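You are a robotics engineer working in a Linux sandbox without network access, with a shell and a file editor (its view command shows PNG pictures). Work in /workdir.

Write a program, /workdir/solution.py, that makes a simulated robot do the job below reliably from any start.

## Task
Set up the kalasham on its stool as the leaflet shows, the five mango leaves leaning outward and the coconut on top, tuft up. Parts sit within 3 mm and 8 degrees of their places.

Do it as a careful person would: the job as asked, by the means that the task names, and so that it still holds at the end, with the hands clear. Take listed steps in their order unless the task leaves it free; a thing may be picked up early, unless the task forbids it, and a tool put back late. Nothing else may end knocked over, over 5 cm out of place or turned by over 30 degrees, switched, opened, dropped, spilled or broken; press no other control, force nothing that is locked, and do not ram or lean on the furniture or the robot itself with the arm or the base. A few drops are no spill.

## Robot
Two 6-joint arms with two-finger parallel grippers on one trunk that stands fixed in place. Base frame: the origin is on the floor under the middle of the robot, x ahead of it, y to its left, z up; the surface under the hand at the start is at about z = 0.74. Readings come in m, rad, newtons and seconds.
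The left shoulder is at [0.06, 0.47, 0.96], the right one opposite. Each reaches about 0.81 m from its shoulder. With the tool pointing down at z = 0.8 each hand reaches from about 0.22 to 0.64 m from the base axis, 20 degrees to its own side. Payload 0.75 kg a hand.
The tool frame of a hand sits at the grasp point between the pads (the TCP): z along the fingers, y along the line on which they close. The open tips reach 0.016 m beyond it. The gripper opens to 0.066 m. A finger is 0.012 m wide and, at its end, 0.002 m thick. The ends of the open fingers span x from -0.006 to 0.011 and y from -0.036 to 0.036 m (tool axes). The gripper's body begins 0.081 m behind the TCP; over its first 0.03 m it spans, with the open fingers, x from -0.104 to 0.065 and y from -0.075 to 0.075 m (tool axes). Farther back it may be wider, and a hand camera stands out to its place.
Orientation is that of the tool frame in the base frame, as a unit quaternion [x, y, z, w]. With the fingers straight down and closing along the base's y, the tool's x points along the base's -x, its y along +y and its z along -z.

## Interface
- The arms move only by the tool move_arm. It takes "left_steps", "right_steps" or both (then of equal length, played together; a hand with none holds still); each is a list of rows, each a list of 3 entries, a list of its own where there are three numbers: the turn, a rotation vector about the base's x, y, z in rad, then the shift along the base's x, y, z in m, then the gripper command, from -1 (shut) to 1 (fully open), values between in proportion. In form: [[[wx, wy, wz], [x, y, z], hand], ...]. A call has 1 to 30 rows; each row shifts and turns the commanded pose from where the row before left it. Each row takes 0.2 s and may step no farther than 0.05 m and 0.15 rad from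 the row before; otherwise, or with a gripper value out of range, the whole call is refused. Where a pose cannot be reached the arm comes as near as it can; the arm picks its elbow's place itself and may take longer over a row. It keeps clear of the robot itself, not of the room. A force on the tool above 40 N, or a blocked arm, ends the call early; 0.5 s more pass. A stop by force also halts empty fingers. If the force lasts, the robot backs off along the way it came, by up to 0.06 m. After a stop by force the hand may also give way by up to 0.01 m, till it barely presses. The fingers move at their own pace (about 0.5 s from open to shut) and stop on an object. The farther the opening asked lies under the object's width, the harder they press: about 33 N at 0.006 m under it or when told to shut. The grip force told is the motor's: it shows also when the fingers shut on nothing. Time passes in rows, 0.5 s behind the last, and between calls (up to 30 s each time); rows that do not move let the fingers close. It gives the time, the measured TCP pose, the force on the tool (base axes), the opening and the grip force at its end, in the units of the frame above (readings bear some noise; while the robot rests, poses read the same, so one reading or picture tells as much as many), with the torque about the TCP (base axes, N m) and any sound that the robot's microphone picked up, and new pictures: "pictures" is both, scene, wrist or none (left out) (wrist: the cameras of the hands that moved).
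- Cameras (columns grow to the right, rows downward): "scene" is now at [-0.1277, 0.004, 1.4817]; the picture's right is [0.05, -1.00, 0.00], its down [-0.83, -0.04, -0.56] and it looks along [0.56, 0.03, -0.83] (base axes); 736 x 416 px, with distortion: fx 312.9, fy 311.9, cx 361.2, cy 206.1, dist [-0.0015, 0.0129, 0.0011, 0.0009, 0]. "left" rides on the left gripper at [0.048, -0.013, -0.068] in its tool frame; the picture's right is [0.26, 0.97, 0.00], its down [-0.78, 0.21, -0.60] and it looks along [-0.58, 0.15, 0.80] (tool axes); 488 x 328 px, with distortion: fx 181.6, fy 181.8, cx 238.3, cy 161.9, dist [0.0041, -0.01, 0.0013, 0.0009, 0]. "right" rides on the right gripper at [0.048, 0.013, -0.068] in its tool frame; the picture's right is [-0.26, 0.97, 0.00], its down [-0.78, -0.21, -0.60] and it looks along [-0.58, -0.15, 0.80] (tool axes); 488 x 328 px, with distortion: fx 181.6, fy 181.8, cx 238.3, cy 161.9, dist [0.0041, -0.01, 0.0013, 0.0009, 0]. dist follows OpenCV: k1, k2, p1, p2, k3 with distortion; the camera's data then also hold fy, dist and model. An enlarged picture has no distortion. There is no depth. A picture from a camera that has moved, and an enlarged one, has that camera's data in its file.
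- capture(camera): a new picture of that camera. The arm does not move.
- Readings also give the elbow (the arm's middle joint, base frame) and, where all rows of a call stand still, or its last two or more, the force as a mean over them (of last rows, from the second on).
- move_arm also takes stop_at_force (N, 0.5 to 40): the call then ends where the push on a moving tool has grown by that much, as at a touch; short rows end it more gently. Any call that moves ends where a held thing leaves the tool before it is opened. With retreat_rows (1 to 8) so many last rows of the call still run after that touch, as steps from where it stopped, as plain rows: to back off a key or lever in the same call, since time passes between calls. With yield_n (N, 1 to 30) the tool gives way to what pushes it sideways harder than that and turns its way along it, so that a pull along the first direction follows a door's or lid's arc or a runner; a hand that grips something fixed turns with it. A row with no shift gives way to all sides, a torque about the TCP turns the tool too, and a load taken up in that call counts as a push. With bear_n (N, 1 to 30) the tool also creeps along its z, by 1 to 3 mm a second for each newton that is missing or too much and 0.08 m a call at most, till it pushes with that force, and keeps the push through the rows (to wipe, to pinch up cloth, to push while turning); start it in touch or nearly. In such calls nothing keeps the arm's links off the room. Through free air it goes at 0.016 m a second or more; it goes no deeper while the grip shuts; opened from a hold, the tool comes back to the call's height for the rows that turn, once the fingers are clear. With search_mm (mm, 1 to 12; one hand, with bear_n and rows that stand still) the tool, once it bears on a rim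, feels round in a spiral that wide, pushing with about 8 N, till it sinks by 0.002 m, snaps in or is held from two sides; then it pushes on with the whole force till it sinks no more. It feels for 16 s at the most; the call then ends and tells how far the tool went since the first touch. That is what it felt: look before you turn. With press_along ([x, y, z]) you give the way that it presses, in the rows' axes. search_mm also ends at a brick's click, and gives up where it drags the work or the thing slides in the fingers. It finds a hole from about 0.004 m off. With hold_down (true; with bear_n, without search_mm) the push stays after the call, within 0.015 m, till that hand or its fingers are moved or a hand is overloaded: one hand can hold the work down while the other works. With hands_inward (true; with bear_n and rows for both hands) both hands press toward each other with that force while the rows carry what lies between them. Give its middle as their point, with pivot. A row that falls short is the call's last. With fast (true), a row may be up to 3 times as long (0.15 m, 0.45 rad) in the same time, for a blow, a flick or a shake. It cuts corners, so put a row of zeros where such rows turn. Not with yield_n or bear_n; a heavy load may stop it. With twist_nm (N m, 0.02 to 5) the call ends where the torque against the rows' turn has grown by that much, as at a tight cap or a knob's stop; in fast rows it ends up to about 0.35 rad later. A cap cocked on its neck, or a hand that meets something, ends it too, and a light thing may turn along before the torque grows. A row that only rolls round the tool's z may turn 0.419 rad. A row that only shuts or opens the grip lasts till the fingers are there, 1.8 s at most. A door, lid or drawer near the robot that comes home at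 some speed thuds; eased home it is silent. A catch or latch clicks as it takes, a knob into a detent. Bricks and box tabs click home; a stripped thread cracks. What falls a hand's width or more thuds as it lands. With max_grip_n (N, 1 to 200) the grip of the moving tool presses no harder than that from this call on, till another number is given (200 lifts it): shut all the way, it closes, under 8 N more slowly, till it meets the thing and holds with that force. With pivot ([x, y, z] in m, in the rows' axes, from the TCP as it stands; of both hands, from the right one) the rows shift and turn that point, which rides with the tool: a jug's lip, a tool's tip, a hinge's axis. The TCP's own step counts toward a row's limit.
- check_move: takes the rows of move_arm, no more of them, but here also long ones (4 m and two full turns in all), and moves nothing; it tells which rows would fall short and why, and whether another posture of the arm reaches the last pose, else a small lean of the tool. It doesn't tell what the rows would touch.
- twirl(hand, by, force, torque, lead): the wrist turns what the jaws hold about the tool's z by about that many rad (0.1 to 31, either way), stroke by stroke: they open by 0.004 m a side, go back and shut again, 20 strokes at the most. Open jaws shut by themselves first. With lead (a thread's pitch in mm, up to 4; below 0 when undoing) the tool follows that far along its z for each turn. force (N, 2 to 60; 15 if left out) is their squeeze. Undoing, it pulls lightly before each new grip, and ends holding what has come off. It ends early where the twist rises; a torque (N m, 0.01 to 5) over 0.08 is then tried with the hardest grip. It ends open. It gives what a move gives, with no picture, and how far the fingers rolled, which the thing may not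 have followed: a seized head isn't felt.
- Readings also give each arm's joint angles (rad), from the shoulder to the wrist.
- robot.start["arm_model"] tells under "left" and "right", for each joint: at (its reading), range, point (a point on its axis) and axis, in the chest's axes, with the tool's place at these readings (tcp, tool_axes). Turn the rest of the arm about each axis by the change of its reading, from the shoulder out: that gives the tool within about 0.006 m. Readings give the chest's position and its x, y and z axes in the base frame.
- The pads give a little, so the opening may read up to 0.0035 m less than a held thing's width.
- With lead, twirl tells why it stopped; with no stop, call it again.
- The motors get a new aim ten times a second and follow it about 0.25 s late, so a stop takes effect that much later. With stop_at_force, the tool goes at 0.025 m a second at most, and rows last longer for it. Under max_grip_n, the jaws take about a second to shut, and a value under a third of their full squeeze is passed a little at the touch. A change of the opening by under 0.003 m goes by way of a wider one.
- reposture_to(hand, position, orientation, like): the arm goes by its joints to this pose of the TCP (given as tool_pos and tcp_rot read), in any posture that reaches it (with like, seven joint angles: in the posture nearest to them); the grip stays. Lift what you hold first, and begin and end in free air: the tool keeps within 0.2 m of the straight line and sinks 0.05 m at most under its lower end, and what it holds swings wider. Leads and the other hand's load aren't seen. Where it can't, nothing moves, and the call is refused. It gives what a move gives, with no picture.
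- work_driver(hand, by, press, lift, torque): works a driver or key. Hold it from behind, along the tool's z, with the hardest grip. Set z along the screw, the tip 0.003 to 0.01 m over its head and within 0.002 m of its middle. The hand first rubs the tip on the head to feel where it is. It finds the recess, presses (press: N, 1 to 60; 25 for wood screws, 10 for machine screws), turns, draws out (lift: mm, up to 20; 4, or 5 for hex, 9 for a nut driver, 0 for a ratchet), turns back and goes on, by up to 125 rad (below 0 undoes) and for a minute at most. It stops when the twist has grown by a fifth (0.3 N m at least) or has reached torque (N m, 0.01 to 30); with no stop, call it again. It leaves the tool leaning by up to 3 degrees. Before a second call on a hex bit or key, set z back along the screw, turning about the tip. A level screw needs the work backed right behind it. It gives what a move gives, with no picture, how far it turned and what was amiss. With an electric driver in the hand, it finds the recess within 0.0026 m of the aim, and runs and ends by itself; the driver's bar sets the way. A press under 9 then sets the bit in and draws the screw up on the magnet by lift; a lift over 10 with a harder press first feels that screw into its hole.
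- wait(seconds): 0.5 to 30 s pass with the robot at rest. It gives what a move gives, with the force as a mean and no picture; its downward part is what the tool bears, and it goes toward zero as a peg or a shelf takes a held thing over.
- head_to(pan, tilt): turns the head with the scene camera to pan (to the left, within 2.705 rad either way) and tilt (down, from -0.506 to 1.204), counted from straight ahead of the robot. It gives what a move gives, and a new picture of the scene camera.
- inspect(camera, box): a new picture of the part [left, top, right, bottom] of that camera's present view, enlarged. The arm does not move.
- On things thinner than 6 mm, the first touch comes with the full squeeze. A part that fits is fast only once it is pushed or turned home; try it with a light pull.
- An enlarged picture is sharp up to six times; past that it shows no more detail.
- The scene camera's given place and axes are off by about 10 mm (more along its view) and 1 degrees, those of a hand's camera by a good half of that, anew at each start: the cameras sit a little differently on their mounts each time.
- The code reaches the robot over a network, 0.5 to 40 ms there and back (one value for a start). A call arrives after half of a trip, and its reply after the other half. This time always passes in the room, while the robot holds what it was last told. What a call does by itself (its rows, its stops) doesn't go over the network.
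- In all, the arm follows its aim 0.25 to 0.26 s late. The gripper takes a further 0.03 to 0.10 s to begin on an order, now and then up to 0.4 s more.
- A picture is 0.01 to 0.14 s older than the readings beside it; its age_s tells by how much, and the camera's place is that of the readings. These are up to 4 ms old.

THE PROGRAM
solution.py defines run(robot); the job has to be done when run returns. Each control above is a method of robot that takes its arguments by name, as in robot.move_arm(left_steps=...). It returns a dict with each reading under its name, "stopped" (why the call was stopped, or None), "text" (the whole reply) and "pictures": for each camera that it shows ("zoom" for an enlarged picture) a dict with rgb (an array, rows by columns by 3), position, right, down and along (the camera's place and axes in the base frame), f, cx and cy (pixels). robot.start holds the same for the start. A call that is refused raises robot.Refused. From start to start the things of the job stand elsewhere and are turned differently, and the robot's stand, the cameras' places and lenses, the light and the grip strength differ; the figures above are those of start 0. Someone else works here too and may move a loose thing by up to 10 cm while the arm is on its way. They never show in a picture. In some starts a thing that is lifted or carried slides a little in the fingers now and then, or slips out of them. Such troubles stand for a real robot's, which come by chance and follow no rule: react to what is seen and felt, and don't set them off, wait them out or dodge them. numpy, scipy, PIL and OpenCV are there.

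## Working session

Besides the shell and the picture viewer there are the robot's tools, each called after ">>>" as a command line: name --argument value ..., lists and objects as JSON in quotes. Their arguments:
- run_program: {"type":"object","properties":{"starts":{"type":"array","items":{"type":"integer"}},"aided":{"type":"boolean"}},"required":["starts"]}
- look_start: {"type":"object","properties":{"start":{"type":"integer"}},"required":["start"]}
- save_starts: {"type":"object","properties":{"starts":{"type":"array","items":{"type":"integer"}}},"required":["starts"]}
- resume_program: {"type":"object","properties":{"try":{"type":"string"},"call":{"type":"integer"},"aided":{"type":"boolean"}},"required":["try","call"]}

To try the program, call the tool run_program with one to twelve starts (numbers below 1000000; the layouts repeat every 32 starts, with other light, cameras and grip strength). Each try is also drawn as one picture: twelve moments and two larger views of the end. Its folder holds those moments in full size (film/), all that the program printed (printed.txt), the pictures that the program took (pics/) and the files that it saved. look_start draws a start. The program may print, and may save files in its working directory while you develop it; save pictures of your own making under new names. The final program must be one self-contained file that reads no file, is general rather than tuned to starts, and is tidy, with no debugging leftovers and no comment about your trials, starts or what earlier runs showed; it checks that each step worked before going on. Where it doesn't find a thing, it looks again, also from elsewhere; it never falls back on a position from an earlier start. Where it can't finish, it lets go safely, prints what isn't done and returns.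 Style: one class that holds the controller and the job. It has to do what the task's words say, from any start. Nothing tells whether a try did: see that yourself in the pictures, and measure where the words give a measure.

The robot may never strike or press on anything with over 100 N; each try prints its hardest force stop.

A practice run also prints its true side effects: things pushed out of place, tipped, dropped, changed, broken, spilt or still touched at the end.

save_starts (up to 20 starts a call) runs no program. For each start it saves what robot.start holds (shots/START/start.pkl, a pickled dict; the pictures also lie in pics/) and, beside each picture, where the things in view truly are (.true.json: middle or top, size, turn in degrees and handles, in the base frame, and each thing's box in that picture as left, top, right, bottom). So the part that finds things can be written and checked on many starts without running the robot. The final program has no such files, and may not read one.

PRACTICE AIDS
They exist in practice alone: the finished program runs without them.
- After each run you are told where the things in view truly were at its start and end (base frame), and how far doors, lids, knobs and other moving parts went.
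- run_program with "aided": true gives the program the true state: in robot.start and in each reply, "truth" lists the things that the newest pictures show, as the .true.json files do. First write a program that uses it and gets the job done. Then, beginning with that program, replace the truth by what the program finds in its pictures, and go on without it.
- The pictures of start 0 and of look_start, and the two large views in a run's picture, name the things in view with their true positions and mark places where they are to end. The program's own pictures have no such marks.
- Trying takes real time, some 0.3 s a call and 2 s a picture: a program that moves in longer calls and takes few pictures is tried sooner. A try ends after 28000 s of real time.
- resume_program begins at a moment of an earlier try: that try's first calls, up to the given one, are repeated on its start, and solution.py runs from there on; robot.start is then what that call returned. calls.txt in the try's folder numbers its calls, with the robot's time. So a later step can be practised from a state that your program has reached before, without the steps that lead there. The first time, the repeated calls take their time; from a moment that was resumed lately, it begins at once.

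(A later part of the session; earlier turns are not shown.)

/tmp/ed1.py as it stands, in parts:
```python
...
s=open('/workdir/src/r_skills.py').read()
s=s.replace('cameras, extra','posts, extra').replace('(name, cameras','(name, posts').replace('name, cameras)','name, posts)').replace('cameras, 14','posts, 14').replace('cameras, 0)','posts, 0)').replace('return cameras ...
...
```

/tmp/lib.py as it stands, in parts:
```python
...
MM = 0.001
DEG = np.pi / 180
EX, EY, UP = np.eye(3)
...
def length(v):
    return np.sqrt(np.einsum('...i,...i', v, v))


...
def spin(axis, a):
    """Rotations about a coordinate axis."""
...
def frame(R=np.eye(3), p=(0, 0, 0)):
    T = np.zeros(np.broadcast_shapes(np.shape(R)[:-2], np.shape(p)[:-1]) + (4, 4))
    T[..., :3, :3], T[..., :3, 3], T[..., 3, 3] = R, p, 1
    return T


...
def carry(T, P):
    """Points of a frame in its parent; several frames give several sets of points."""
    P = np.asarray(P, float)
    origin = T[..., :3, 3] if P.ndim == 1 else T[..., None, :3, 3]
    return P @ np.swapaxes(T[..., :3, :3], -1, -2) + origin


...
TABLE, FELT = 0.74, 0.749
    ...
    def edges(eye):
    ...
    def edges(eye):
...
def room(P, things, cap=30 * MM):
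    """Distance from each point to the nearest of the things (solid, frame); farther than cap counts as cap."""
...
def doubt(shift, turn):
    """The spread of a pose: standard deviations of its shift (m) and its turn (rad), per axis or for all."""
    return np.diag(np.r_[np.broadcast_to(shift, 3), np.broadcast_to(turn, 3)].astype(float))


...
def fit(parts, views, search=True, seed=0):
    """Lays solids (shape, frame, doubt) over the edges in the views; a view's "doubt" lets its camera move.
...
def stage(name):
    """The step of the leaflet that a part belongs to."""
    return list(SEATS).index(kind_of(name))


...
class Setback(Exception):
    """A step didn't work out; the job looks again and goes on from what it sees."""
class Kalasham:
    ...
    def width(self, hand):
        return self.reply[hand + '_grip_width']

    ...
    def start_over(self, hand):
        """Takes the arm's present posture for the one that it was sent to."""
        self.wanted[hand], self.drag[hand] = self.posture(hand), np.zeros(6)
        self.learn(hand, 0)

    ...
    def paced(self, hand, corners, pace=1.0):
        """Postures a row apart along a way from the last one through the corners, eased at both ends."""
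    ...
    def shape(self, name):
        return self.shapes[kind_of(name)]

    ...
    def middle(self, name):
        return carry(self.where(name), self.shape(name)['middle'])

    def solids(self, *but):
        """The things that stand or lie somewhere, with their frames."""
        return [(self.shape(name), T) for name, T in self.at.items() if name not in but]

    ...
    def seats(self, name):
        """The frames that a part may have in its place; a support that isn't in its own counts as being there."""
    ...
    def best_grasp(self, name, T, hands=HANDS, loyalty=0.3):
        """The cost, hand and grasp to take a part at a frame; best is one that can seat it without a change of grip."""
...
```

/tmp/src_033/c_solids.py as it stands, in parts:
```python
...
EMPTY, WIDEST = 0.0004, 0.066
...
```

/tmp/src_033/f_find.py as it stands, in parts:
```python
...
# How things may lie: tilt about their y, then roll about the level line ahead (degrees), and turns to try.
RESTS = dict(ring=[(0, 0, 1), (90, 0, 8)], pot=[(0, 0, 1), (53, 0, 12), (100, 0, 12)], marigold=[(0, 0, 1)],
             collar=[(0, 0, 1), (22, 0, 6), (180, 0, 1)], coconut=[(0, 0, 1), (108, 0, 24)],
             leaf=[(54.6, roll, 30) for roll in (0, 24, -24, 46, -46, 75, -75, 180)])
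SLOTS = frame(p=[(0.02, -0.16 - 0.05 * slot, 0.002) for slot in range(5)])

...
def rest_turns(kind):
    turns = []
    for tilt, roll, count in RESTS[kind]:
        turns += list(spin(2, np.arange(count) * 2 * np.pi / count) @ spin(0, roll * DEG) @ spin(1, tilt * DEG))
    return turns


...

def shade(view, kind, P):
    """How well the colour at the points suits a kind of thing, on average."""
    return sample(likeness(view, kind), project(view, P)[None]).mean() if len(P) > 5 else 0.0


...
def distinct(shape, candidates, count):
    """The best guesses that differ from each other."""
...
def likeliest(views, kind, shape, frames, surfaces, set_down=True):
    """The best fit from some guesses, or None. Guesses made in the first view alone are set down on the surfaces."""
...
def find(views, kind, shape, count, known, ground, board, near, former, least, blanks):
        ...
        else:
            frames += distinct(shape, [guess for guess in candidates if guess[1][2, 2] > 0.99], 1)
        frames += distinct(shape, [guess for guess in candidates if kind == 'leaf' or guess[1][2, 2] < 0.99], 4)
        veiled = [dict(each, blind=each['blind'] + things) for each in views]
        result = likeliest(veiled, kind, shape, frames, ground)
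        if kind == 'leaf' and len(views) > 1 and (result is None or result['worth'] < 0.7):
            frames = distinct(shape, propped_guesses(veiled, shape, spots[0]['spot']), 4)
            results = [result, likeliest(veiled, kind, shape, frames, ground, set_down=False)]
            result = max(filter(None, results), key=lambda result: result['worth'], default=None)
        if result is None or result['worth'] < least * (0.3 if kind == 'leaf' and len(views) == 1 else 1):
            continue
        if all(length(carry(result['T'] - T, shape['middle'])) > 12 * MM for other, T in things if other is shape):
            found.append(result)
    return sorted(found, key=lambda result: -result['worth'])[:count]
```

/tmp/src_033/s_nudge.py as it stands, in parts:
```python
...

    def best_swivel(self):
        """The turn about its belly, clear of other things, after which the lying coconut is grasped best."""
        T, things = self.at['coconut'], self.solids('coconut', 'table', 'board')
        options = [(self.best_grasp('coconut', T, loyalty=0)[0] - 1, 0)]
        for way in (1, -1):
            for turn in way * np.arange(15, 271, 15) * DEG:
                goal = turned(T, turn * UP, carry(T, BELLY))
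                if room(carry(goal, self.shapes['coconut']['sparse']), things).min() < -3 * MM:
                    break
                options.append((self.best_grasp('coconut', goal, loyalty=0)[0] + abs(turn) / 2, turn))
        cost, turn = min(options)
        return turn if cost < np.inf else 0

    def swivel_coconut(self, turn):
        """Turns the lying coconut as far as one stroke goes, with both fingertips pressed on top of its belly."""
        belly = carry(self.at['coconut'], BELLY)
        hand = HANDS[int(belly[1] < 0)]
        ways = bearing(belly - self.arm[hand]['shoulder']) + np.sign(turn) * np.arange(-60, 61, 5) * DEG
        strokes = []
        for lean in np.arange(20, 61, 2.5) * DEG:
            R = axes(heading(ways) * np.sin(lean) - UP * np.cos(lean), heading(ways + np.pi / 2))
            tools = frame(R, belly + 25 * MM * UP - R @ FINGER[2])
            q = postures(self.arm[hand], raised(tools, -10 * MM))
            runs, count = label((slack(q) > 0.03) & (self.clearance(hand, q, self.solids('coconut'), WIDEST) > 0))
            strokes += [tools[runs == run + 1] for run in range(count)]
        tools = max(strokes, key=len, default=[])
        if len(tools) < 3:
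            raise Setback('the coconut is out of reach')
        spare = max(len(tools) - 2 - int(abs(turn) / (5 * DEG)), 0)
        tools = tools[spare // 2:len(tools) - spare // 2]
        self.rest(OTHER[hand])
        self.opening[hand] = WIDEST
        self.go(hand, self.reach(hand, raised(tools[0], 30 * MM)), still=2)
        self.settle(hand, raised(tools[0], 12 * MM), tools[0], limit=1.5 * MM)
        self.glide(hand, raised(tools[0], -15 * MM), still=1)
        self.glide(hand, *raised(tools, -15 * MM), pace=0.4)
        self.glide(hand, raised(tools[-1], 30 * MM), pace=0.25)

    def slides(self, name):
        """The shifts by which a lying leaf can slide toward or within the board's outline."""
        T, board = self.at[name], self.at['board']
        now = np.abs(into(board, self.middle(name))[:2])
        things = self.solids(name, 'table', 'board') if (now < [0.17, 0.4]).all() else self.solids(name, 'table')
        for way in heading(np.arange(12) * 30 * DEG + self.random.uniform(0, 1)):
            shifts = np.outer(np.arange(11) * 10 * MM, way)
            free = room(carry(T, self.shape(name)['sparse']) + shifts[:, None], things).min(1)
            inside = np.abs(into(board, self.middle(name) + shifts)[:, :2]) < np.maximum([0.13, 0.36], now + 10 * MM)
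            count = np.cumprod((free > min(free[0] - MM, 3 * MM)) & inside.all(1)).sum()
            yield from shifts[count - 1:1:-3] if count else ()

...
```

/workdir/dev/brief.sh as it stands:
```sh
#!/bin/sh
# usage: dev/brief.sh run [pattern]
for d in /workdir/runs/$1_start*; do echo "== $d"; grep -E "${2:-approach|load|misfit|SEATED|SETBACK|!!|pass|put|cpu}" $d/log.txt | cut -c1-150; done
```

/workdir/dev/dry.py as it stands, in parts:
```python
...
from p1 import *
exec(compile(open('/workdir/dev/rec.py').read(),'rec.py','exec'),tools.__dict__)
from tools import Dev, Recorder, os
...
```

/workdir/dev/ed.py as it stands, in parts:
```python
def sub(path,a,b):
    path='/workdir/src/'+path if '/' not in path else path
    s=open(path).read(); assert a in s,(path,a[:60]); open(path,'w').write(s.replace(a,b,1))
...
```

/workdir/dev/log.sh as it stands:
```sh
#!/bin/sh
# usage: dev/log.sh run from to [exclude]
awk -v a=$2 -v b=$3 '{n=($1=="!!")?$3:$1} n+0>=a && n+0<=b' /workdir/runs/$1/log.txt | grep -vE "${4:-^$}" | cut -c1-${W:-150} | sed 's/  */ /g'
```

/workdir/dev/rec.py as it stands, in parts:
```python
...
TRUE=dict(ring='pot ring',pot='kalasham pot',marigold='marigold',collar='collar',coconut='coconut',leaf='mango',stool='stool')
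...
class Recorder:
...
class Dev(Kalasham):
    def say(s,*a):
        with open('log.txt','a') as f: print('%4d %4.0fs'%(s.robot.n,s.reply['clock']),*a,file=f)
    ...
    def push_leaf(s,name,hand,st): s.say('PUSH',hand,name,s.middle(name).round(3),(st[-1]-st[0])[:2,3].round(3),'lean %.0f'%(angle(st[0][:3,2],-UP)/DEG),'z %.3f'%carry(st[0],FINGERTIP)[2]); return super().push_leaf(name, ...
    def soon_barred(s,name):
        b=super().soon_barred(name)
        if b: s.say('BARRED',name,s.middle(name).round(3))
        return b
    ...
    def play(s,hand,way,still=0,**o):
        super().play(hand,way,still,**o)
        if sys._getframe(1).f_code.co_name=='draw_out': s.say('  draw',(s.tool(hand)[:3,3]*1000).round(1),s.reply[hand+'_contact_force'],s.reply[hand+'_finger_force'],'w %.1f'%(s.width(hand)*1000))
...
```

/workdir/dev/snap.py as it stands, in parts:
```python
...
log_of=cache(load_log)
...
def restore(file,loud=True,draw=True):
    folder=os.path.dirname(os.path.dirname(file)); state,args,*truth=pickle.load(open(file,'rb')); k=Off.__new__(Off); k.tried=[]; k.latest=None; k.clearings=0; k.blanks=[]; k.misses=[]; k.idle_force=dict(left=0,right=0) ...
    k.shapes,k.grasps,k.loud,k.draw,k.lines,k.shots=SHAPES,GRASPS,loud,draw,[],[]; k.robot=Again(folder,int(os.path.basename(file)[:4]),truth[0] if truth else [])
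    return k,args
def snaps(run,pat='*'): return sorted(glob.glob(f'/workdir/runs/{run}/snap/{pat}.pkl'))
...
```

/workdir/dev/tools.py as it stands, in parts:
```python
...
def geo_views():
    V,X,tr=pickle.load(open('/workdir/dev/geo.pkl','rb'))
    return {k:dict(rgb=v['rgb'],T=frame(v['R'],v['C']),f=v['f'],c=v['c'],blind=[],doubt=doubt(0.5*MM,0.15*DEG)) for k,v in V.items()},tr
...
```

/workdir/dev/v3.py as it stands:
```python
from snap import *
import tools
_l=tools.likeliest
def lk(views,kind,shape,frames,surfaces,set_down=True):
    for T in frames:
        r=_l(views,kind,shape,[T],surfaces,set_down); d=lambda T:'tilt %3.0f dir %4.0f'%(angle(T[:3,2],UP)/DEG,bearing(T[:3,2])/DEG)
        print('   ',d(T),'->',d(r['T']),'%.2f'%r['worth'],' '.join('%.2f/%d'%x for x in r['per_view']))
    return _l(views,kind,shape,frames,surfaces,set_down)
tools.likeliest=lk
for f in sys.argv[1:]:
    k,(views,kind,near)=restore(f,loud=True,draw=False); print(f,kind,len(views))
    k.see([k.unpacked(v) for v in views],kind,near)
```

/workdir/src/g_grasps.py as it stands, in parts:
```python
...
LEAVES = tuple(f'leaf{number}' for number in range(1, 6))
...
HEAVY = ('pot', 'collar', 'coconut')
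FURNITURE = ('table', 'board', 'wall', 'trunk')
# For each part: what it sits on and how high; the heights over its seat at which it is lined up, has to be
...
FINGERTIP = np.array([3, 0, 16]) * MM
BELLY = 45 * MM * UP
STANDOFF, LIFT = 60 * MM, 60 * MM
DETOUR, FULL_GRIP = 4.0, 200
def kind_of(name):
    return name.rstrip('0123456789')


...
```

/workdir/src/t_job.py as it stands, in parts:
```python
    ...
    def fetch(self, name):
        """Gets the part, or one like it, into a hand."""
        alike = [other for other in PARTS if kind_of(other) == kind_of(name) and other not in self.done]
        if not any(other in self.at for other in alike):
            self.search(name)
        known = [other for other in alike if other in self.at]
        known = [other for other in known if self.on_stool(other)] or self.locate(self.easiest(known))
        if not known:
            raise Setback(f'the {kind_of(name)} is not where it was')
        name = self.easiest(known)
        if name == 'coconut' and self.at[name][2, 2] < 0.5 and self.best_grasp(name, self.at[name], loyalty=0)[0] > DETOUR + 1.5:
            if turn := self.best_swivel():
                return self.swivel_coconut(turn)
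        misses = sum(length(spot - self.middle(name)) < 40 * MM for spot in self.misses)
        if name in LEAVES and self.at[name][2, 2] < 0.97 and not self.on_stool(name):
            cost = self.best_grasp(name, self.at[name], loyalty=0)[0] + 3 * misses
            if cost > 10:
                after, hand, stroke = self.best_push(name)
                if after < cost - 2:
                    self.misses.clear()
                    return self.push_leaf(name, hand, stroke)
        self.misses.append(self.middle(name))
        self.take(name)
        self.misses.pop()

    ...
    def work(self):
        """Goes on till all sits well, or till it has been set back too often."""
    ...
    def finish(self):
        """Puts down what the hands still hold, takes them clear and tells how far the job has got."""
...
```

```bash
cd /workdir && export OMP_NUM_THREADS=1 OPENBLAS_NUM_THREADS=1 && cat > /tmp/e2.py <<'EOF'
import sys; sys.path.insert(0,'/workdir/dev')
from ed import *
sub('f_find.py',"pot=[(0, 0, 1), (53, 0, 12), (100, 0, 12)]","pot=[(0, 0, 1), (53, 0, 12), (106, 0, 24), (180, 0, 1)]")
sub('f_find.py','def shade(view, kind, P):','''def other_rests(views, kind, shape, T):
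    """The other ways to lie about the same centre as at a frame, each with how well it suits the edges."""
    centre = BELLY if kind in ('pot', 'coconut') else shape['middle']
    frames = [frame(R, carry(T, centre) - R @ centre) for R in rest_turns(kind)]
    results = [fit([(shape, T, doubt(1.5 * MM, 4 * DEG))], views, False)[0][0] for T in frames]
    return [(result['match'], result['T']) for result in results]


def shade(view, kind, P):''')
sub('f_find.py','''            result = max(filter(None, results), key=lambda result: result['worth'], default=None)
''','''            result = max(filter(None, results), key=lambda result: result['worth'], default=None)
        if kind != 'leaf' and result is not None and 0.25 < result['worth'] < 0.6:
            frames = distinct(shape, other_rests(veiled, kind, shape, result['T']), 3)
            results = [result, likeliest(veiled, kind, shape, frames, ground, set_down=False)]
            result = max(filter(None, results), key=lambda result: result['worth'])
''')
sub('g_grasps.py',"BELLY = 45 * MM * UP\n","")
sub('f_find.py',"SLOTS = frame","BELLY = 45 * MM * UP\nSLOTS = frame")
EOF
python3 /tmp/e2.py; time python3 dev/v3.py runs/035_start324/snap/{0126,0129,0141,0162}_see.pkl
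```

```text
runs/035_start324/snap/0126_see.pkl pot 1
    tilt   0 dir    0 -> tilt   4 dir  -19 0.31 0.35/234
    tilt 106 dir  105 -> tilt 107 dir  104 0.69 0.83/106
    tilt  53 dir  180 -> tilt  55 dir -168 0.30 0.37/264
    tilt  53 dir -150 -> tilt  57 dir -156 0.29 0.35/246
    tilt 106 dir   15 -> tilt 117 dir   12 0.38 0.47/129
  see pot scene ['pot 0.75 err[1 0 0] tilt 107/106']
runs/035_start324/snap/0129_see.pkl pot 2
    tilt  85 dir  125 -> tilt  83 dir  125 0.43 0.40/114 0.58/208
    tilt   0 dir    0 -> tilt  10 dir  107 0.27 0.37/240 0.27/240
    tilt 106 dir -150 -> tilt 106 dir -143 0.32 0.32/105 0.42/213
    tilt  53 dir  180 -> tilt  63 dir -176 0.29 0.38/219 0.33/242
    tilt  53 dir -150 -> tilt  57 dir -151 0.29 0.37/226 0.33/244
    tilt  53 dir  150 -> tilt  58 dir  138 0.30 0.36/233 0.35/234
    tilt 107 dir  105 -> tilt 107 dir  105 0.72 0.87/106 0.81/106
  see pot left ['pot 0.78 err[0 0 1] tilt 107/106']
runs/035_start324/snap/0141_see.pkl pot 2
    tilt  83 dir  125 -> tilt  83 dir  126 0.40 0.39/164 0.55/210
    tilt   0 dir    0 -> tilt   4 dir   86 0.29 0.39/236 0.26/237
    tilt  53 dir -150 -> tilt  47 dir -157 0.29 0.41/228 0.32/264
    tilt  53 dir  180 -> tilt  59 dir -179 0.28 0.40/241 0.29/246
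    tilt 106 dir -135 -> tilt 103 dir -125 0.37 0.41/117 0.48/201
    tilt  53 dir   30 -> tilt  42 dir   10 0.26 0.30/226 0.39/158
    tilt 107 dir  104 -> tilt 107 dir  104 0.71 0.86/106 0.82/106
  see pot left ['pot 0.77 err[0 0 0] tilt 107/106']
runs/035_start324/snap/0162_see.pkl pot 2
    tilt  85 dir  124 -> tilt  82 dir  127 0.43 0.45/166 0.57/212
    tilt   0 dir    0 -> tilt   4 dir  103 0.29 0.35/227 0.27/240
    tilt  53 dir  180 -> tilt  51 dir -169 0.28 0.38/239 0.32/264
    tilt  53 dir -150 -> tilt  56 dir -156 0.32 0.42/240 0.34/248
    tilt  53 dir  150 -> tilt  66 dir  135 0.36 0.45/233 0.41/217
    tilt 106 dir  -15 -> tilt 114 dir    3 0.31 0.41/117 0.36/139
    tilt 107 dir  105 -> tilt 107 dir  105 0.73 0.90/108 0.82/106
  see pot left ['pot 0.80 err[0 0 1] tilt 107/106']
real	0m12.069s
user	0m11.583s
sys	0m0.278s
```

```bash
cd /workdir && export OMP_NUM_THREADS=1 OPENBLAS_NUM_THREADS=1 && cat > dev/v4.py <<'EOF'
from snap import *
k,_=restore(snaps('035_start324','0114_advance')[0],loud=False,draw=False)
name=sys.argv[1]; tilt=float(sys.argv[2]); sh=k.shape(name)
if name=='collar': k.done=['ring','pot','marigold']; k.at['pot']=k.seats('pot')[0]; k.at['marigold']=k.seats('marigold')[0]; k.at.pop('collar')
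if name=='ring': k.done=[]; k.at.pop('ring')
print(k.at['stool'][:3,3],k.at['board'][:3,3])
for spot in [(.481,.136),(.38,.1),(.58,.14),(.36,0),(.36,-.1),(.5,.25),(.62,0),(.48,-.13)]:
    row=[]
    for d in range(0,360,30):
        R=spin(2,d*DEG)@spin(1,tilt*DEG); T=frame(R,np.r_[spot,FELT-((sh['skin']-sh['middle'])@R[2]).min()]-R@sh['middle'])
        if room(carry(T,sh['sparse']),k.solids(name,'table','board')).min()<-1*MM: row.append('   .    '); continue
        k.at[name]=T; c,h,g=k.best_grasp(name,T,loyalty=0)
        row.append('%4.1f%s%-3d'%(c,h[0],g['width']*1000) if h else '  inf   ')
    print(spot,' '.join(row))
EOF
python3 dev/v4.py pot 106
```

```text
[ 0.506 -0.001  0.779] [ 0.453 -0.014  0.749]
(0.481, 0.136)  2.4l61   2.3l61   0.7l3    0.4l3    0.6l3    0.8l3    0.6l3    0.5l3    0.9l3    2.4l61    inf      inf   
(0.38, 0.1)  2.3l61   0.7l3    0.4l3    0.4l3    0.8l3    1.6l3    2.2l61   2.1l61   1.1r3    0.6r3    2.3r61   2.4r61 
(0.58, 0.14)   inf     2.5l61   1.1l3    0.6l3    0.6l3    0.9l3    0.5l3    0.6l3    2.3l61   2.5l61    inf      inf   
(0.36, 0)  2.3l61   0.8l3    0.4l3      .        .      2.2r61   2.2r61   2.2l61   0.9r3    0.6r3    0.4r3    1.3r3  
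(0.36, -0.1)  2.4r61   2.3l61   1.2l3    0.5l3    1.1l3    2.2r61   2.2r61   2.4r61   0.9r3    1.1r3    0.6r3    0.7r3  
(0.5, 0.25)    .        .        .        .        .        .        .        .        .        .        .        .    
(0.62, 0)    .        .        .        .        .        .        .        .        .        .        .        .    
(0.48, -0.13)    .        .        .        .        .        .        .        .        .        .        .        .    
```

```bash
cd /workdir && cat > /tmp/e3.py <<'EOF'
import sys; sys.path.insert(0,'/workdir/dev')
from ed import *
sub('s_nudge.py','''    def best_swivel(self):
        """The turn about its belly, clear of other things, after which the lying coconut is grasped best."""
        T, things = self.at['coconut'], self.solids('coconut', 'table', 'board')
        options = [(self.best_grasp('coconut', T, loyalty=0)[0] - 1, 0)]''','''    def best_swivel(self, name):
        """The turn about its belly, clear of other things, after which a lying pot or coconut is grasped best."""
        T, things = self.at[name], self.solids(name, 'table', 'board')
        options = [(self.best_grasp(name, T, loyalty=0)[0] - 1, 0)]''')
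sub('s_nudge.py',"self.shapes['coconut']['sparse']","self.shape(name)['sparse']")
sub('s_nudge.py',"self.best_grasp('coconut', goal","self.best_grasp(name, goal")
sub('s_nudge.py','''    def swivel_coconut(self, turn):
        """Turns the lying coconut as far as one stroke goes, with both fingertips pressed on top of its belly."""
        belly = carry(self.at['coconut'], BELLY)''','''    def swivel(self, name, turn):
        """Turns a lying pot or coconut as far as one stroke goes, with both fingertips pressed on top of its belly."""
        belly = carry(self.at[name], BELLY)''')
sub('s_nudge.py',"belly + 25 * MM * UP","belly + ROUND[name] * UP")
sub('s_nudge.py',"self.solids('coconut'), WIDEST","self.solids(name), WIDEST")
sub('s_nudge.py',"raise Setback('the coconut is out of reach')","raise Setback(f'the {name} is out of reach')")
sub('g_grasps.py',"FURNITURE =","# The parts that may lie on their belly, and how far over its centre the open fingertips meet it.\nROUND = dict(pot=39 * MM, coconut=25 * MM)\nFURNITURE =")
sub('f_find.py',"kind in ('pot', 'coconut')","kind in ROUND")
sub('t_job.py','''        if name == 'coconut' and self.at[name][2, 2] < 0.5 and self.best_grasp(name, self.at[name], loyalty=0)[0] > DETOUR + 1.5:
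            if turn := self.best_swivel():
                return self.swivel_coconut(turn)''','''        if name in ROUND and self.at[name][2, 2] < 0.5 and self.best_grasp(name, self.at[name], loyalty=0)[0] > DETOUR + 1.5:
            if turn := self.best_swivel(name):
                return self.swivel(name, turn)''')
sub('/workdir/dev/rec.py',"    def soon_barred(s,name):","    def swivel(s,name,turn): s.say('SWIVEL',name,'%.0f'%(turn/DEG)); return super().swivel(name,turn)\n    def soon_barred(s,name):")
EOF
python3 /tmp/e3.py; grep -n "make_coconut" -A12 src/c_solids.py | head -30
cat > dev/t11.py <<'EOF'
class Drop(Dev):
    left=dict(pot=2,marigold=1,collar=2,coconut=1,ring=0); mine=np.random.default_rng(); armed=False
    def bring(k,hand,seat):
        k.armed=True
        try: return super().bring(hand,seat)
        finally: k.armed=False
    def move(k,hand,corners,pace=1.0,still=0):
        name=k.held[hand] and kind_of(k.held[hand][0])
        if k.armed and name and k.left.get(name):
            way=k.paced(hand,corners,pace)
            if len(way)>5:
                k.left[name]-=1; n=int(k.mine.uniform(.15,.75)*len(way))+1; k.play(hand,way[:n]); w=k.middle(k.held[hand][0]); k.held[hand]=None; k.opening[hand]=k.width(hand)+.012; k.play(hand,way[n:n+1],still=4)
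                k.say('DROPPED',name,w.round(3)); k.start_over(hand); raise Setback('dropped')
        return super().move(hand,corners,pace,still)
    def advance(k,name):
        if name in LEAVES:
            if 'coconut' in k.done: raise StopIteration
            name='coconut'
        return super().advance(name)
def run(robot):
    k=Drop(Recorder(robot)); t0=time.process_time(); k.patience=14; k.mine=np.random.default_rng(int(abs(robot.start['left_tool_pos'][0])*1e5)+int(robot.start['pictures']['scene']['f']*100))
    with suppress(StopIteration): k.work()
    k.finish(); k.say('cpu',time.process_time()-t0); print(len(k.done),'done')
EOF
dev/build.sh t11
```

```text
207:def make_coconut(body=(12.4, 24.4, 35.1, 40.9, 40.8, 35.3, 27.6, 17.6), tuft=(14.6, 14.2, 14.1, 14.9), top=(9.5, 136.0),
208-                 band=(14.9, 103.4)):
209-    side = smooth(np.column_stack([body + tuft, (0, 8, 21, 38, 53, 68, 81, 93, 103, 113, 123, 130)]), 60)
210-    outline = np.vstack([[(0, 0)], side, [top, (0, top[1])]])
211-    return dict(lathe(outline * MM, np.array([band]) * MM, [side * MM]), rough=0.35 * MM)
212-
213-
214-def make_block(half, middle=(0, 0, 0), pitch=6 * MM):
215-    half, middle = np.array(half) * MM, np.array(middle) * MM
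216-    lines = []
217-    for axis in range(3):
218-        for signs in ([1, 1], [1, -1], [-1, 1], [-1, -1]):
219-            ends = [middle + half * np.insert(signs, axis, end) for end in (-1, 1)]
--
317:        coconut=make_coconut(), stool=make_stool(),
318-        table=make_block((500, 620, 50), (275, 0, -59), 0.5), wall=make_block((1000, 50, 900), (0, -652, 0), 0.5),
319-        board=make_block((160, 390, 4.5), (0, 0, -4.5), 12 * MM), rack=make_block((15, 122, 8.5), (20, -260, 8.5)),
320-        stand=make_ring(34.0, 26.0, 9.0), leaflet=dict(make_block((3, 210, 149), (3, 0, 149), 12 * MM), page=True),
321-        trunk=make_block((150, 600, 440), (0, 0, 440), 0.5))
322-
323-
324-def room(P, things, cap=30 * MM):
325-    """Distance from each point to the nearest of the things (solid, frame); farther than cap counts as cap."""
326-    flat = P.reshape(-1, 3)
327-    columns, out = np.ascontiguousarray(flat.T), np.full(len(flat), cap)
328-    least, most = columns.min(1, initial=9), columns.max(1, initial=-9)
329-    for shape, T in things:
```

>>> run_program --starts '[356,357,361,364]' --aided true

```text
start 356: the program ran to its end; ended at 932 s after 592 calls; force stops 0; side effects: kalasham collar was dropped, not set down; kalasham coconut was dropped, not set down; picture: runs/036_start356/film.png
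truly, at the start (base frame, m): kalasham stool middle [0.503, 0.001, 0.764], turned -173.0 degrees; brass pot ring middle [0.359, 0.061, 0.76], turned -148.0 degrees; kalasham pot middle [0.521, 0.184, 0.798], turned -96.0 degrees; marigold ring middle [0.386, 0.37, 0.757], turned -60.0 degrees; brass leaf collar middle [0.378, -0.232, 0.765], turned -125.0 degrees; enamel mango leaf middle [0.486, -0.116, 0.751], turned 25.0 degrees; enamel mango leaf middle [0.319, -0.044, 0.746], turned -132.0 degrees; enamel mango leaf middle [0.533, -0.302, 0.751], turned -97.0 degrees; enamel mango leaf middle [0.612, -0.237, 0.747], turned -3.0 degrees; enamel mango leaf middle [0.502, -0.417, 0.741], turned -14.0 degrees; turmeric coconut middle [0.548, 0.506, 0.773], turned -160.0 degrees; red felt board middle [0.45, -0.01, 0.753], turned -90.0 degrees
truly, at the end (base frame, m): kalasham stool middle [0.503, 0.001, 0.764], turned -173.0 degrees; brass pot ring middle [0.502, 0.001, 0.783], turned -36.0 degrees; kalasham pot middle [0.502, 0.0, 0.835], turned 97.0 degrees; marigold ring middle [0.502, -0.001, 0.859], turned -68.0 degrees; brass leaf collar middle [0.502, -0.001, 0.885], turned -118.0 degrees; enamel mango leaf middle [0.442, -0.109, 0.764], turned 0.0 degrees; enamel mango leaf middle [0.319, -0.043, 0.746], turned -137.0 degrees; enamel mango leaf middle [0.533, -0.302, 0.751], turned -97.0 degrees; enamel mango leaf middle [0.612, -0.237, 0.747], turned -3.0 degrees; enamel mango leaf middle [0.502, -0.417, 0.741], turned -14.0 degrees; turmeric coconut middle [0.501, -0.001, 0.95], turned -175.0 degrees
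5 done

start 357: the program ran to its end; ended at 3150 s after 1738 calls; force stops 0; side effects: none; picture: runs/036_start357/film.png
truly, at the start (base frame, m): kalasham stool middle [0.484, -0.027, 0.764], turned -91.0 degrees; brass pot ring middle [0.298, 0.051, 0.76], turned 1.0 degrees; kalasham pot middle [0.534, 0.166, 0.798], turned -75.0 degrees; marigold ring middle [0.313, 0.262, 0.757], turned -90.0 degrees; brass leaf collar middle [0.349, -0.222, 0.765], turned -5.0 degrees; enamel mango leaf middle [0.503, -0.179, 0.767], turned 127.0 degrees; enamel mango leaf middle [0.326, -0.035, 0.747], turned -9.0 degrees; enamel mango leaf middle [0.529, -0.244, 0.751], turned -52.0 degrees; enamel mango leaf middle [0.566, -0.37, 0.751], turned -97.0 degrees; enamel mango leaf middle [0.391, -0.335, 0.75], turned -180.0 degrees; turmeric coconut middle [0.45, 0.318, 0.817], turned -154.0 degrees; red felt board middle [0.454, -0.027, 0.753], turned -91.0 degrees
truly, at the end (base frame, m): kalasham stool middle [0.484, -0.028, 0.764], turned -91.0 degrees; brass pot ring middle [0.484, -0.029, 0.783], turned -61.0 degrees; kalasham pot middle [0.483, -0.029, 0.835], turned -28.0 degrees; marigold ring middle [0.485, -0.028, 0.859], turned -102.0 degrees; brass leaf collar middle [0.373, -0.163, 0.765], turned 66.0 degrees; enamel mango leaf middle [0.503, -0.179, 0.767], turned 127.0 degrees; enamel mango leaf middle [0.326, -0.035, 0.747], turned -9.0 degrees; enamel mango leaf middle [0.529, -0.244, 0.751], turned -52.0 degrees; enamel mango leaf middle [0.566, -0.37, 0.751], turned -97.0 degrees; enamel mango leaf middle [0.391, -0.335, 0.75], turned -180.0 degrees; turmeric coconut middle [0.451, 0.318, 0.817], turned -154.0 degrees
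3 done

start 361: the program ran to its end; ended at 973 s after 576 calls; force stops 0; side effects: kalasham coconut was dropped, not set down; kalasham collar was dropped, not set down; picture: runs/036_start361/film.png
truly, at the start (base frame, m): kalasham stool middle [0.53, -0.06, 0.764], turned -91.0 degrees; brass pot ring middle [0.347, -0.008, 0.76], turned 119.0 degrees; kalasham pot middle [0.544, 0.089, 0.798], turned -163.0 degrees; marigold ring middle [0.43, 0.294, 0.757], turned -111.0 degrees; brass leaf collar middle [0.341, -0.218, 0.765], turned -161.0 degrees; enamel mango leaf middle [0.545, -0.229, 0.751], turned 144.0 degrees; enamel mango leaf middle [0.546, -0.407, 0.748], turned 137.0 degrees; enamel mango leaf middle [0.535, -0.495, 0.741], turned -148.0 degrees; enamel mango leaf middle [0.44, -0.374, 0.751], turned 160.0 degrees; enamel mango leaf middle [0.624, -0.365, 0.751], turned -125.0 degrees; turmeric coconut middle [0.653, 0.23, 0.817], turned -12.0 degrees; red felt board middle [0.5, -0.06, 0.753], turned -91.0 degrees
truly, at the end (base frame, m): kalasham stool middle [0.529, -0.061, 0.764], turned -91.0 degrees; brass pot ring middle [0.529, -0.062, 0.783], turned 58.0 degrees; kalasham pot middle [0.53, -0.061, 0.835], turned 170.0 degrees; marigold ring middle [0.53, -0.062, 0.859], turned -11.0 degrees; brass leaf collar middle [0.53, -0.063, 0.885], turned -127.0 degrees; enamel mango leaf middle [0.545, -0.229, 0.751], turned 144.0 degrees; enamel mango leaf middle [0.546, -0.408, 0.748], turned 137.0 degrees; enamel mango leaf middle [0.535, -0.495, 0.741], turned -148.0 degrees; enamel mango leaf middle [0.44, -0.374, 0.751], turned 160.0 degrees; enamel mango leaf middle [0.624, -0.365, 0.751], turned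 -125.0 degrees; turmeric coconut middle [0.53, -0.062, 0.95], turned -165.0 degrees
5 done

start 364: the program ran to its end; ended at 3124 s after 1671 calls; force stops 0; side effects: none; picture: runs/036_start364/film.png
truly, at the start (base frame, m): kalasham stool middle [0.497, 0.004, 0.764], turned 85.0 degrees; brass pot ring middle [0.275, -0.063, 0.757], turned 71.0 degrees; kalasham pot middle [0.52, 0.165, 0.798], turned -90.0 degrees; marigold ring middle [0.365, 0.357, 0.757], turned -62.0 degrees; brass leaf collar middle [0.332, -0.213, 0.765], turned -62.0 degrees; enamel mango leaf middle [0.601, -0.325, 0.747], turned 108.0 degrees; enamel mango leaf middle [0.389, -0.369, 0.751], turned 149.0 degrees; enamel mango leaf middle [0.597, -0.418, 0.741], turned -2.0 degrees; enamel mango leaf middle [0.52, -0.203, 0.761], turned -173.0 degrees; enamel mango leaf middle [0.468, -0.412, 0.747], turned -7.0 degrees; turmeric coconut middle [0.545, 0.375, 0.817], turned -111.0 degrees; red felt board middle [0.45, -0.01, 0.753], turned -90.0 degrees
truly, at the end (base frame, m): kalasham stool middle [0.497, 0.003, 0.764], turned 85.0 degrees; brass pot ring middle [0.497, 0.003, 0.783], turned -55.0 degrees; kalasham pot middle [0.498, 0.003, 0.835], turned 142.0 degrees; marigold ring middle [0.499, 0.004, 0.859], turned -163.0 degrees; brass leaf collar middle [0.371, 0.168, 0.765], turned -146.0 degrees; enamel mango leaf middle [0.602, -0.325, 0.747], turned 109.0 degrees; enamel mango leaf middle [0.389, -0.369, 0.751], turned 149.0 degrees; enamel mango leaf middle [0.597, -0.418, 0.741], turned -2.0 degrees; enamel mango leaf middle [0.521, -0.203, 0.761], turned -174.0 degrees; enamel mango leaf middle [0.468, -0.412, 0.747], turned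 -7.0 degrees; turmeric coconut middle [0.545, 0.375, 0.817], turned -111.0 degrees
3 done
```

```bash
cd /workdir; dev/brief.sh 036 "SETB|!!|put|CENTRE|PUSH|BARRED|pass|cpu|END|DROPPED|SWIVEL|SEATED" | grep -v "Setback: dropped" | cut -c1-150 | awk '{k=$3" "$4" "$5; if(k==p){n++}else{if(n)print "   ... x" n; n=0; print}; p=k}'
```

```text
== /workdir/runs/036_start356
  96  172s SEATED ring [-0.5  0.4]
 117  213s DROPPED pot [0.524 0.086 0.867]
 151  258s DROPPED pot [0.461 0.154 0.864]
 211  324s SEATED pot [-1.  -0.9]
 228  356s DROPPED marigold [0.431 0.344 0.825]
 300  473s SEATED marigold [-2.2 -0.4]
 319  511s DROPPED collar [ 0.489 -0.09   0.937]
 334  546s CENTRE marigold
!! call 381 None ['heard: thud, thud']
 381  610s DROPPED collar [ 0.528 -0.15   0.951]
 463  714s SEATED collar [-1.  -0.6]
 481  752s put down left
!! call 504 None ['heard: thud']
 504  797s DROPPED coconut [0.555 0.232 1.135]
!! call 535 stopped in row 10 (left hand): the held thing left the tool; the commanded pose is now the measured one []
 537  841s SETBACK Setback: the left arm stopped: stopped in row 10 (left hand): the held thing left the tool; the commanded pose is now the measured 
 590  922s SEATED coconut [-1.3 -1.7]
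 592  932s END Not in place: leaf1, leaf2, leaf3, leaf4, leaf5.
 592  932s cpu 68.279446814
== /workdir/runs/036_start357
  89  169s SEATED ring [-0.3 -1. ]
 108  205s DROPPED pot [0.517 0.064 0.867]
!! call 140 None ['heard: thud']
 140  249s DROPPED pot [0.541 0.142 1.08 ]
 257  393s SEATED pot [-0.7 -0.9]
 275  428s DROPPED marigold [0.474 0.117 0.943]
 339  533s SEATED marigold [ 1.6 -1.2]
 358  570s DROPPED collar [ 0.45  -0.093  0.936]
 372  598s CENTRE marigold
 417  672s put down right
   ... x64
1738 3150s END Not in place: collar, leaf1, leaf2, leaf3, leaf4, leaf5, coconut.
1738 3150s cpu 305.92666852099995
== /workdir/runs/036_start361
  97  183s SEATED ring [ 0.3 -1.1]
 117  224s DROPPED pot [0.532 0.031 0.865]
!! call 149 None ['heard: thud']
 149  273s DROPPED pot [0.538 0.06  0.902]
 217  362s SEATED pot [-0.2  1.2]
 235  397s DROPPED marigold [0.454 0.25  0.927]
 277  475s put down left
 320  557s SEATED marigold [0.5 0.6]
!! call 339 None ['heard: thud']
 339  599s DROPPED collar [ 0.324 -0.232  0.913]
!! call 370 None ['heard: thud']
 370  642s DROPPED collar [ 0.451 -0.158  0.951]
 425  711s SEATED collar [0.3 0.4]
!! call 443 None ['heard: thud']
 443  747s DROPPED coconut [0.589 0.239 1.127]
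 461  768s SWIVEL coconut -45
 471  794s SETBACK Setback: the coconut is not where it was.
 499  831s put down left
 574  963s SEATED coconut [0.9 0.1]
 576  973s END Not in place: leaf1, leaf2, leaf3, leaf4, leaf5.
 576  973s cpu 72.98887108599999
== /workdir/runs/036_start364
  94  170s SEATED ring [ 0.  -1.1]
 111  200s DROPPED pot [0.515 0.094 0.863]
!! call 143 None ['heard: thud']
 143  242s DROPPED pot [0.519 0.235 0.946]
 205  325s SEATED pot [-1.2  0.1]
 225  369s DROPPED marigold [0.496 0.249 0.846]
 294  480s SEATED marigold [-2.1  0.2]
!! call 311 None ['heard: thud']
 311  512s DROPPED collar [ 0.423 -0.004  1.027]
 341  554s put down left
   ... x65
1671 3124s END Not in place: collar, leaf1, leaf2, leaf3, leaf4, leaf5, coconut.
1671 3124s cpu 276.2953979
```

```bash
cd /workdir && dev/log.sh 036_start357 358 440 "settle|posts|fit stool|misfit" | cut -c1-170 | tail -32; dev/log.sh 036_start364 311 365 "settle|posts|fit stool|misfit" | cut -c1-170 | tail -16; grep -n "def make_collar" -A32 src/c_solids.py
```

```text
 364 583s fit pot 0.65 0.83/207 0.78/192 moved 0.1mm 0.0° err[0 0 1] tilt 0/0
 368 592s fit marigold 0.61 0.70/88 0.82/65 moved 4.0mm 4.4° err[0 0 0] tilt 4/5
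 368 592s fit pot 0.65 0.82/207 0.74/151 moved 0.1mm 0.1° err[0 0 1] tilt 0/0
 372 598s fit marigold 0.63 0.72/88 0.79/80 moved 4.1mm 5.0° err[0 0 0] tilt 5/5
 372 598s fit pot 0.63 0.83/207 0.73/193 moved 0.1mm 0.0° err[0 0 1] tilt 0/0
 372 598s reviewed ['ring', 'pot']
 372 598s CENTRE marigold
 372 598s approach right marigold w16 tip [-36. -21. -2.] cost 0.7
 376 606s fit marigold 0.69 0.80/81 0.71/87 moved 0.5mm 1.0° err[0 0 0] tilt 6/5
 381 617s grip right miss [-0.8 0.2 0.6] -> [-0.5 0.4 0.8] w 15.1 F 31.1 lean 66
 385 624s grip right miss [1.9 0.9 2.9] -> [0.4 1.4 3.5] w 32.2 F 0.1 lean 60
 386 626s review
 393 641s fit pot 0.68 0.81/208 0.73/182 moved 0.8mm 0.5° err[0 0 1] tilt 0/0
 393 641s fit marigold 0.64 0.74/88 0.80/58 moved 1.8mm 2.7° err[-1 0 0] tilt 3/3
 393 641s fit pot 0.65 0.83/209 0.74/186 moved 0.1mm 0.0° err[0 0 1] tilt 0/0
 393 641s reviewed ['ring', 'pot', 'marigold']
 402 641s see collar scene []
 402 641s see collar scene ['collar 0.61 err[-2 1 1] tilt 167/168']
 405 649s see collar right ['collar 0.67 err[-3 1 3] tilt 170/168']
 405 649s approach right collar w3 tip [ 7. -20. 12.] cost 1.0
 408 656s fit collar 0.64 0.74/157 0.65/190 moved 2.0mm 2.3° err[-1 0 3] tilt 168/168
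 414 669s grip right miss [-0.8 -0.1 0.2] -> [ 0.4 -1.4 -0.5] w 3.5 F 31.1 lean 12
 417 672s load collar 0.60 0.69/80 0.55/94 tries 1 shift [0.4 0.3 0.8] turn [-0. -1. -1.] w 3.5 err[-1 0 1] tilt 168/168
 417 672s put down right
 421 680s grip right miss [ 0.9 -0.5 1.4] -> [ 0.6 -2.1 0.7] w 13.5 F 0.0 lean 12
 426 689s see collar right ['collar 0.64 err[-3 1 4] tilt 178/180']
 426 689s approach right collar w3 tip [ 7. 20. 12.] cost 1.0
 429 694s fit collar 0.58 0.72/177 0.55/207 moved 2.9mm 2.3° err[-1 1 2] tilt 180/180
 433 702s grip right miss [1.4 0.3 0.4] -> [1.5 0. 0.2] w 3.5 F 31.0 lean 0
 436 705s load collar 0.57 0.69/77 0.53/127 tries 1 shift [1.3 0.1 1.1] turn [ 0. -1. -2.] w 3.5 err[-1 1 1] tilt 179/179
 436 705s put down right
 440 713s grip right miss [1.1 0.3 1.4] -> [0.6 0.6 1.2] w 13.3 F 0.1 lean 1
 326 525s see collar scene []
 326 525s see collar scene ['collar 0.61 err[-3 2 4] tilt 175/180']
 329 533s see collar left ['collar 0.66 err[-2 2 3] tilt 177/180']
 329 533s approach left collar w3 tip [ 7. 20. 12.] cost 1.0
 332 539s fit collar 0.63 0.68/151 0.65/198 moved 1.3mm 2.2° err[-1 1 2] tilt 179/180
 338 551s grip left miss [0.2 0.6 0.3] -> [0.5 1. 0.1] w 3.4 F 33.0 lean 1
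 341 554s load collar 0.64 0.61/56 0.68/91 tries 1 shift [ 0.5 -0. 0.7] turn [ 0. 2. -0.] w 3.4 err[-1 2 2] tilt 179/179
 341 554s put down left
 345 562s grip left miss [0.9 0.1 1.4] -> [0.7 0.3 1.3] w 13.4 F 0.0 lean 1
 350 571s see collar left ['collar 0.66 err[-1 1 3] tilt 179/180']
 350 571s approach left collar w3 tip [ 7. 20. 12.] cost 1.0
 353 576s fit collar 0.62 0.71/155 0.64/209 moved 1.4mm 1.9° err[0 2 3] tilt 179/180
 358 587s grip left miss [ 0.2 0.8 -1. ] -> [ 0.3 0.9 -1.2] w 3.4 F 32.9 lean 1
 361 589s load collar 0.52 0.58/56 0.56/161 tries 9 shift [-0.5 -0.2 -0.6] turn [-0. -0. 2.] w 3.4 err[0 2 2] tilt 179/179
 361 589s put down left
 365 602s grip left miss [ 0.5 -0.1 2.8] -> [ 0.5 -0.6 2.4] w 13.5 F 0.1 lean 1
101:def make_collar(flange=52.5, under=16.0, deck=19.0, cup=(29.7, 26.4, 24.0), bore=(20.1, 14.0), spigot=22.6,
102-                at=44.45, half=(4.5, 7.2), top=33.0):
103-    outline = [(bore[0], 0), (spigot, 0), (spigot, under), (flange, under), (flange, deck), (cup[0], deck),
104-               (cup[0], cup[2]), (cup[1], cup[2]), bore]
105-    body = lathe(np.array(outline) * MM,
106-                 np.array([(flange, under), (flange, deck), (cup[0], cup[2]), (cup[1], cup[2]), (bore[0], 0),
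107-                           (spigot, 0)]) * MM, [])
108-    turns = [rot(UP * k * 72 * DEG) for k in range(5)]
109-    middle, size = np.array([at, 0, (deck + top) / 2]) * MM, np.array([*half, (top - deck) / 2]) * MM
110-    lines = rectangle(*half, top, (4, 6), at)
111-    lines += [stroke([(at + i * half[0], j * half[1], deck + 1), (at + i * half[0], j * half[1], top - 1)], 5)
112-              for i in (-1, 1) for j in (-1, 1)]
113-    P, T, kind = joined(lines)
114-    sockets = [(P @ R.T * MM, T @ R.T, kind) for R in turns]
115-
116-    def distance(P):
117-        a = wrap(np.arctan2(P[..., 1], P[..., 0]), 72 * DEG)
118-        r = np.hypot(P[..., 0], P[..., 1])
119-        folded = np.stack([r * np.cos(a), r * np.sin(a), P[..., 2]], -1)
120-        return np.minimum(body['distance'](P), box_distance(folded, middle, size))
121-
122-    skin = np.vstack([body['skin']] + [box_skin(middle, size, 5 * MM) @ R.T for R in turns])
123-    return solid(distance, lambda eye: joined([body['edges'](eye)] + sockets), skin)
124-
125-
126-def make_leaf(stem=(1.45, 4.1, 24.8), span=92.8, lean=(29.5, 44.7, 57.6), fold=(0.11, 0.45), vein=0.8,
127-              widths=(5.5, 9.45, 12.2, 15.75, 17.3, 16.1, 12.9, 7.9, 1.0)):
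128-    """The stem stands on the origin along z; the blade leans toward x, its rims folded up a little."""
129-    s = np.linspace(0, 1, 161)
130-    tilt = np.polyval(np.polyfit([0, 0.5, 1], lean, 2), s) * DEG
131-    along = np.column_stack([np.sin(tilt), 0 * s, np.cos(tilt)])
132-    outward = np.cross(EY, along)
133-    spine = (stem[2] * UP + np.vstack([[0, 0, 0], np.cumsum(along[1:] + along[:-1], 0) * span / 320])) * MM
```

```bash
cd /workdir && export OMP_NUM_THREADS=1 && cat > dev/o1.py <<'EOF'
from snap import *
for run in sorted(glob.glob('/workdir/runs/'+sys.argv[1]+'*')):
    print('==',run); L=log_of(run); last={}; prev=None
    for i,(n,kw,r) in enumerate(L):
        for t in r.get('truth') or []:
            for k,v in TRUE.items():
                if v in t['name'] and k!='leaf': last[k]=np.array(t['centre'])
        if 'stool' not in last: continue
        row={k:((c-last['stool'])[:2]*1000).round(1) for k,c in last.items() if k!='stool' and length((c-last['stool'])[:2])<.008 and c[2]<dict(ring=.7835,pot=.8355,marigold=.8605,collar=.8855,coconut=.9505)[k]}
        if prev is None or set(row)!=set(prev) or any(length(row[k]-prev[k])>.55 for k in row):
            print(i,(last['stool'][:2]*1000).round(1),' '.join('%s%s'%(k[:3],v) for k,v in sorted(row.items(),key=lambda x:stage(x[0])))); prev=row
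EOF
python3 dev/o1.py 035_start32[58]; grep -E "place |SEATED" runs/035_start325/log.txt runs/035_start328/log.txt -h | cut -c1-60 | paste - - - 
```

```text
== /workdir/runs/035_start325
0 [484. -27.] 
91 [484. -27.] rin[-1. -1.]
143 [484. -27.] rin[ 0. -2.]
147 [484. -27.] rin[ 0. -2.] pot[-1. -2.]
192 [484. -27.] rin[ 0. -2.] pot[-1. -2.] mar[-1. -1.]
236 [484. -27.] rin[ 0. -2.] mar[-1. -1.]
240 [484. -27.] rin[ 0. -2.] pot[-1. -2.] mar[-1. -1.] col[-1. -2.]
386 [484. -27.] rin[ 0. -2.] pot[ 0. -2.] mar[-1. -1.] col[ 0. -2.]
462 [484. -27.] rin[ 0. -2.] pot[ 0. -2.] mar[ 0. -1.] col[ 0. -2.]
517 [484. -27.] rin[ 0. -2.] pot[ 0. -2.] mar[-1. -1.] col[-1. -3.]
523 [484. -27.] rin[ 0. -2.] pot[ 0. -2.] mar[-1. -1.] col[ 0. -3.]
593 [484. -27.] rin[ 0. -2.] pot[ 0. -2.] mar[-1. -1.] col[ 0. -3.] coc[ 0. -2.]
== /workdir/runs/035_start328
0 [510. -78.] 
113 [510. -78.] rin[-1.  0.]
159 [510. -78.] rin[-1.  0.] pot[-1. -1.]
175 [512. -78.] rin[-1. -1.] pot[-1. -1.]
208 [512. -78.] rin[-1. -1.] pot[-1. -1.] mar[-2.  0.]
262 [512. -78.] rin[-1. -1.] mar[-2. -1.]
266 [512. -78.] rin[-1. -1.] pot[-1. -1.] mar[-2. -1.] col[-1. -2.]
460 [512. -78.] rin[-1.  0.] pot[-1. -1.] mar[-2. -1.] col[-1. -2.]
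464 [512. -78.] rin[0. 0.] pot[-1. -1.] mar[-1. -1.] col[-1. -2.]
476 [512. -78.] rin[0. 0.] pot[ 0. -1.] mar[-1. -1.] col[-1. -2.]
479 [512. -78.] rin[0. 0.] pot[ 0. -1.] mar[-1. -1.] col[ 0. -2.]
504 [513. -78.] rin[-1.  0.] pot[-1. -1.] mar[-2. -1.] col[-1. -2.]
532 [513. -78.] rin[-1.  0.] pot[-1. -1.] mar[-2. -1.] col[-2. -2.]
561 [513. -78.] rin[-1.  0.] pot[-1. -1.] mar[-2. -1.] col[-2. -1.]
564 [513. -78.] rin[-1.  0.] pot[-2. -1.] mar[-3. -1.] col[-2. -1.]
609 [513. -78.] rin[-1.  0.] pot[-2. -1.] mar[-3. -1.] col[-2. -2.]
842 [513. -78.] rin[-1.  0.] pot[-2. -1.] mar[-3. -1.] col[-2. -2.] coc[-2. -2.]
  69  142s place right ring	  99  177s SEATED ring [ 0.8 -1. ]	 120  217s place left pot
 151  249s SEATED pot [-0.4 -1. ]	 168  284s place left marigold	 196  315s SEATED marigold [-0.8 -0.8]
 215  353s place right collar	 244  386s SEATED collar [-0.7 -1. ]	 261  425s place right leaf3
 298  462s SEATED leaf3 	 317  505s place right leaf2	 345  536s SEATED leaf2 
 364  586s place right leaf4	 399  652s SEATED leaf4 	 416  694s place right leaf5
 449  735s SEATED leaf5 	 483  807s place right leaf1	 529  889s SEATED leaf1 
 554  954s place left coconut	 597 1010s SEATED coconut [-1.5 -0.2]	  93  199s place left ring
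 117  223s SEATED ring [-1.  -0.7]	 139  268s place left pot	 163  291s SEATED pot [-1.1 -0.2]
 180  326s place left marigold	 212  365s NOT SEATED marigold [-2.3  0.5]	 238  422s place right collar
 270  456s SEATED collar [-1.5 -0.8]	 288  496s place right leaf4	 308  516s SEATED leaf4 
 354  627s place left leaf1	 371  647s SEATED leaf1 	 388  690s place right leaf3
 424  779s place right leaf3	 590 1156s place left leaf3	 618 1188s SEATED leaf3 
 638 1235s place right leaf2	 663 1274s SEATED leaf2 	 706 1342s place right leaf5
 751 1416s SEATED leaf5 	 797 1527s place left coconut	 846 1587s SEATED coconut [-1.2  0.4]
```

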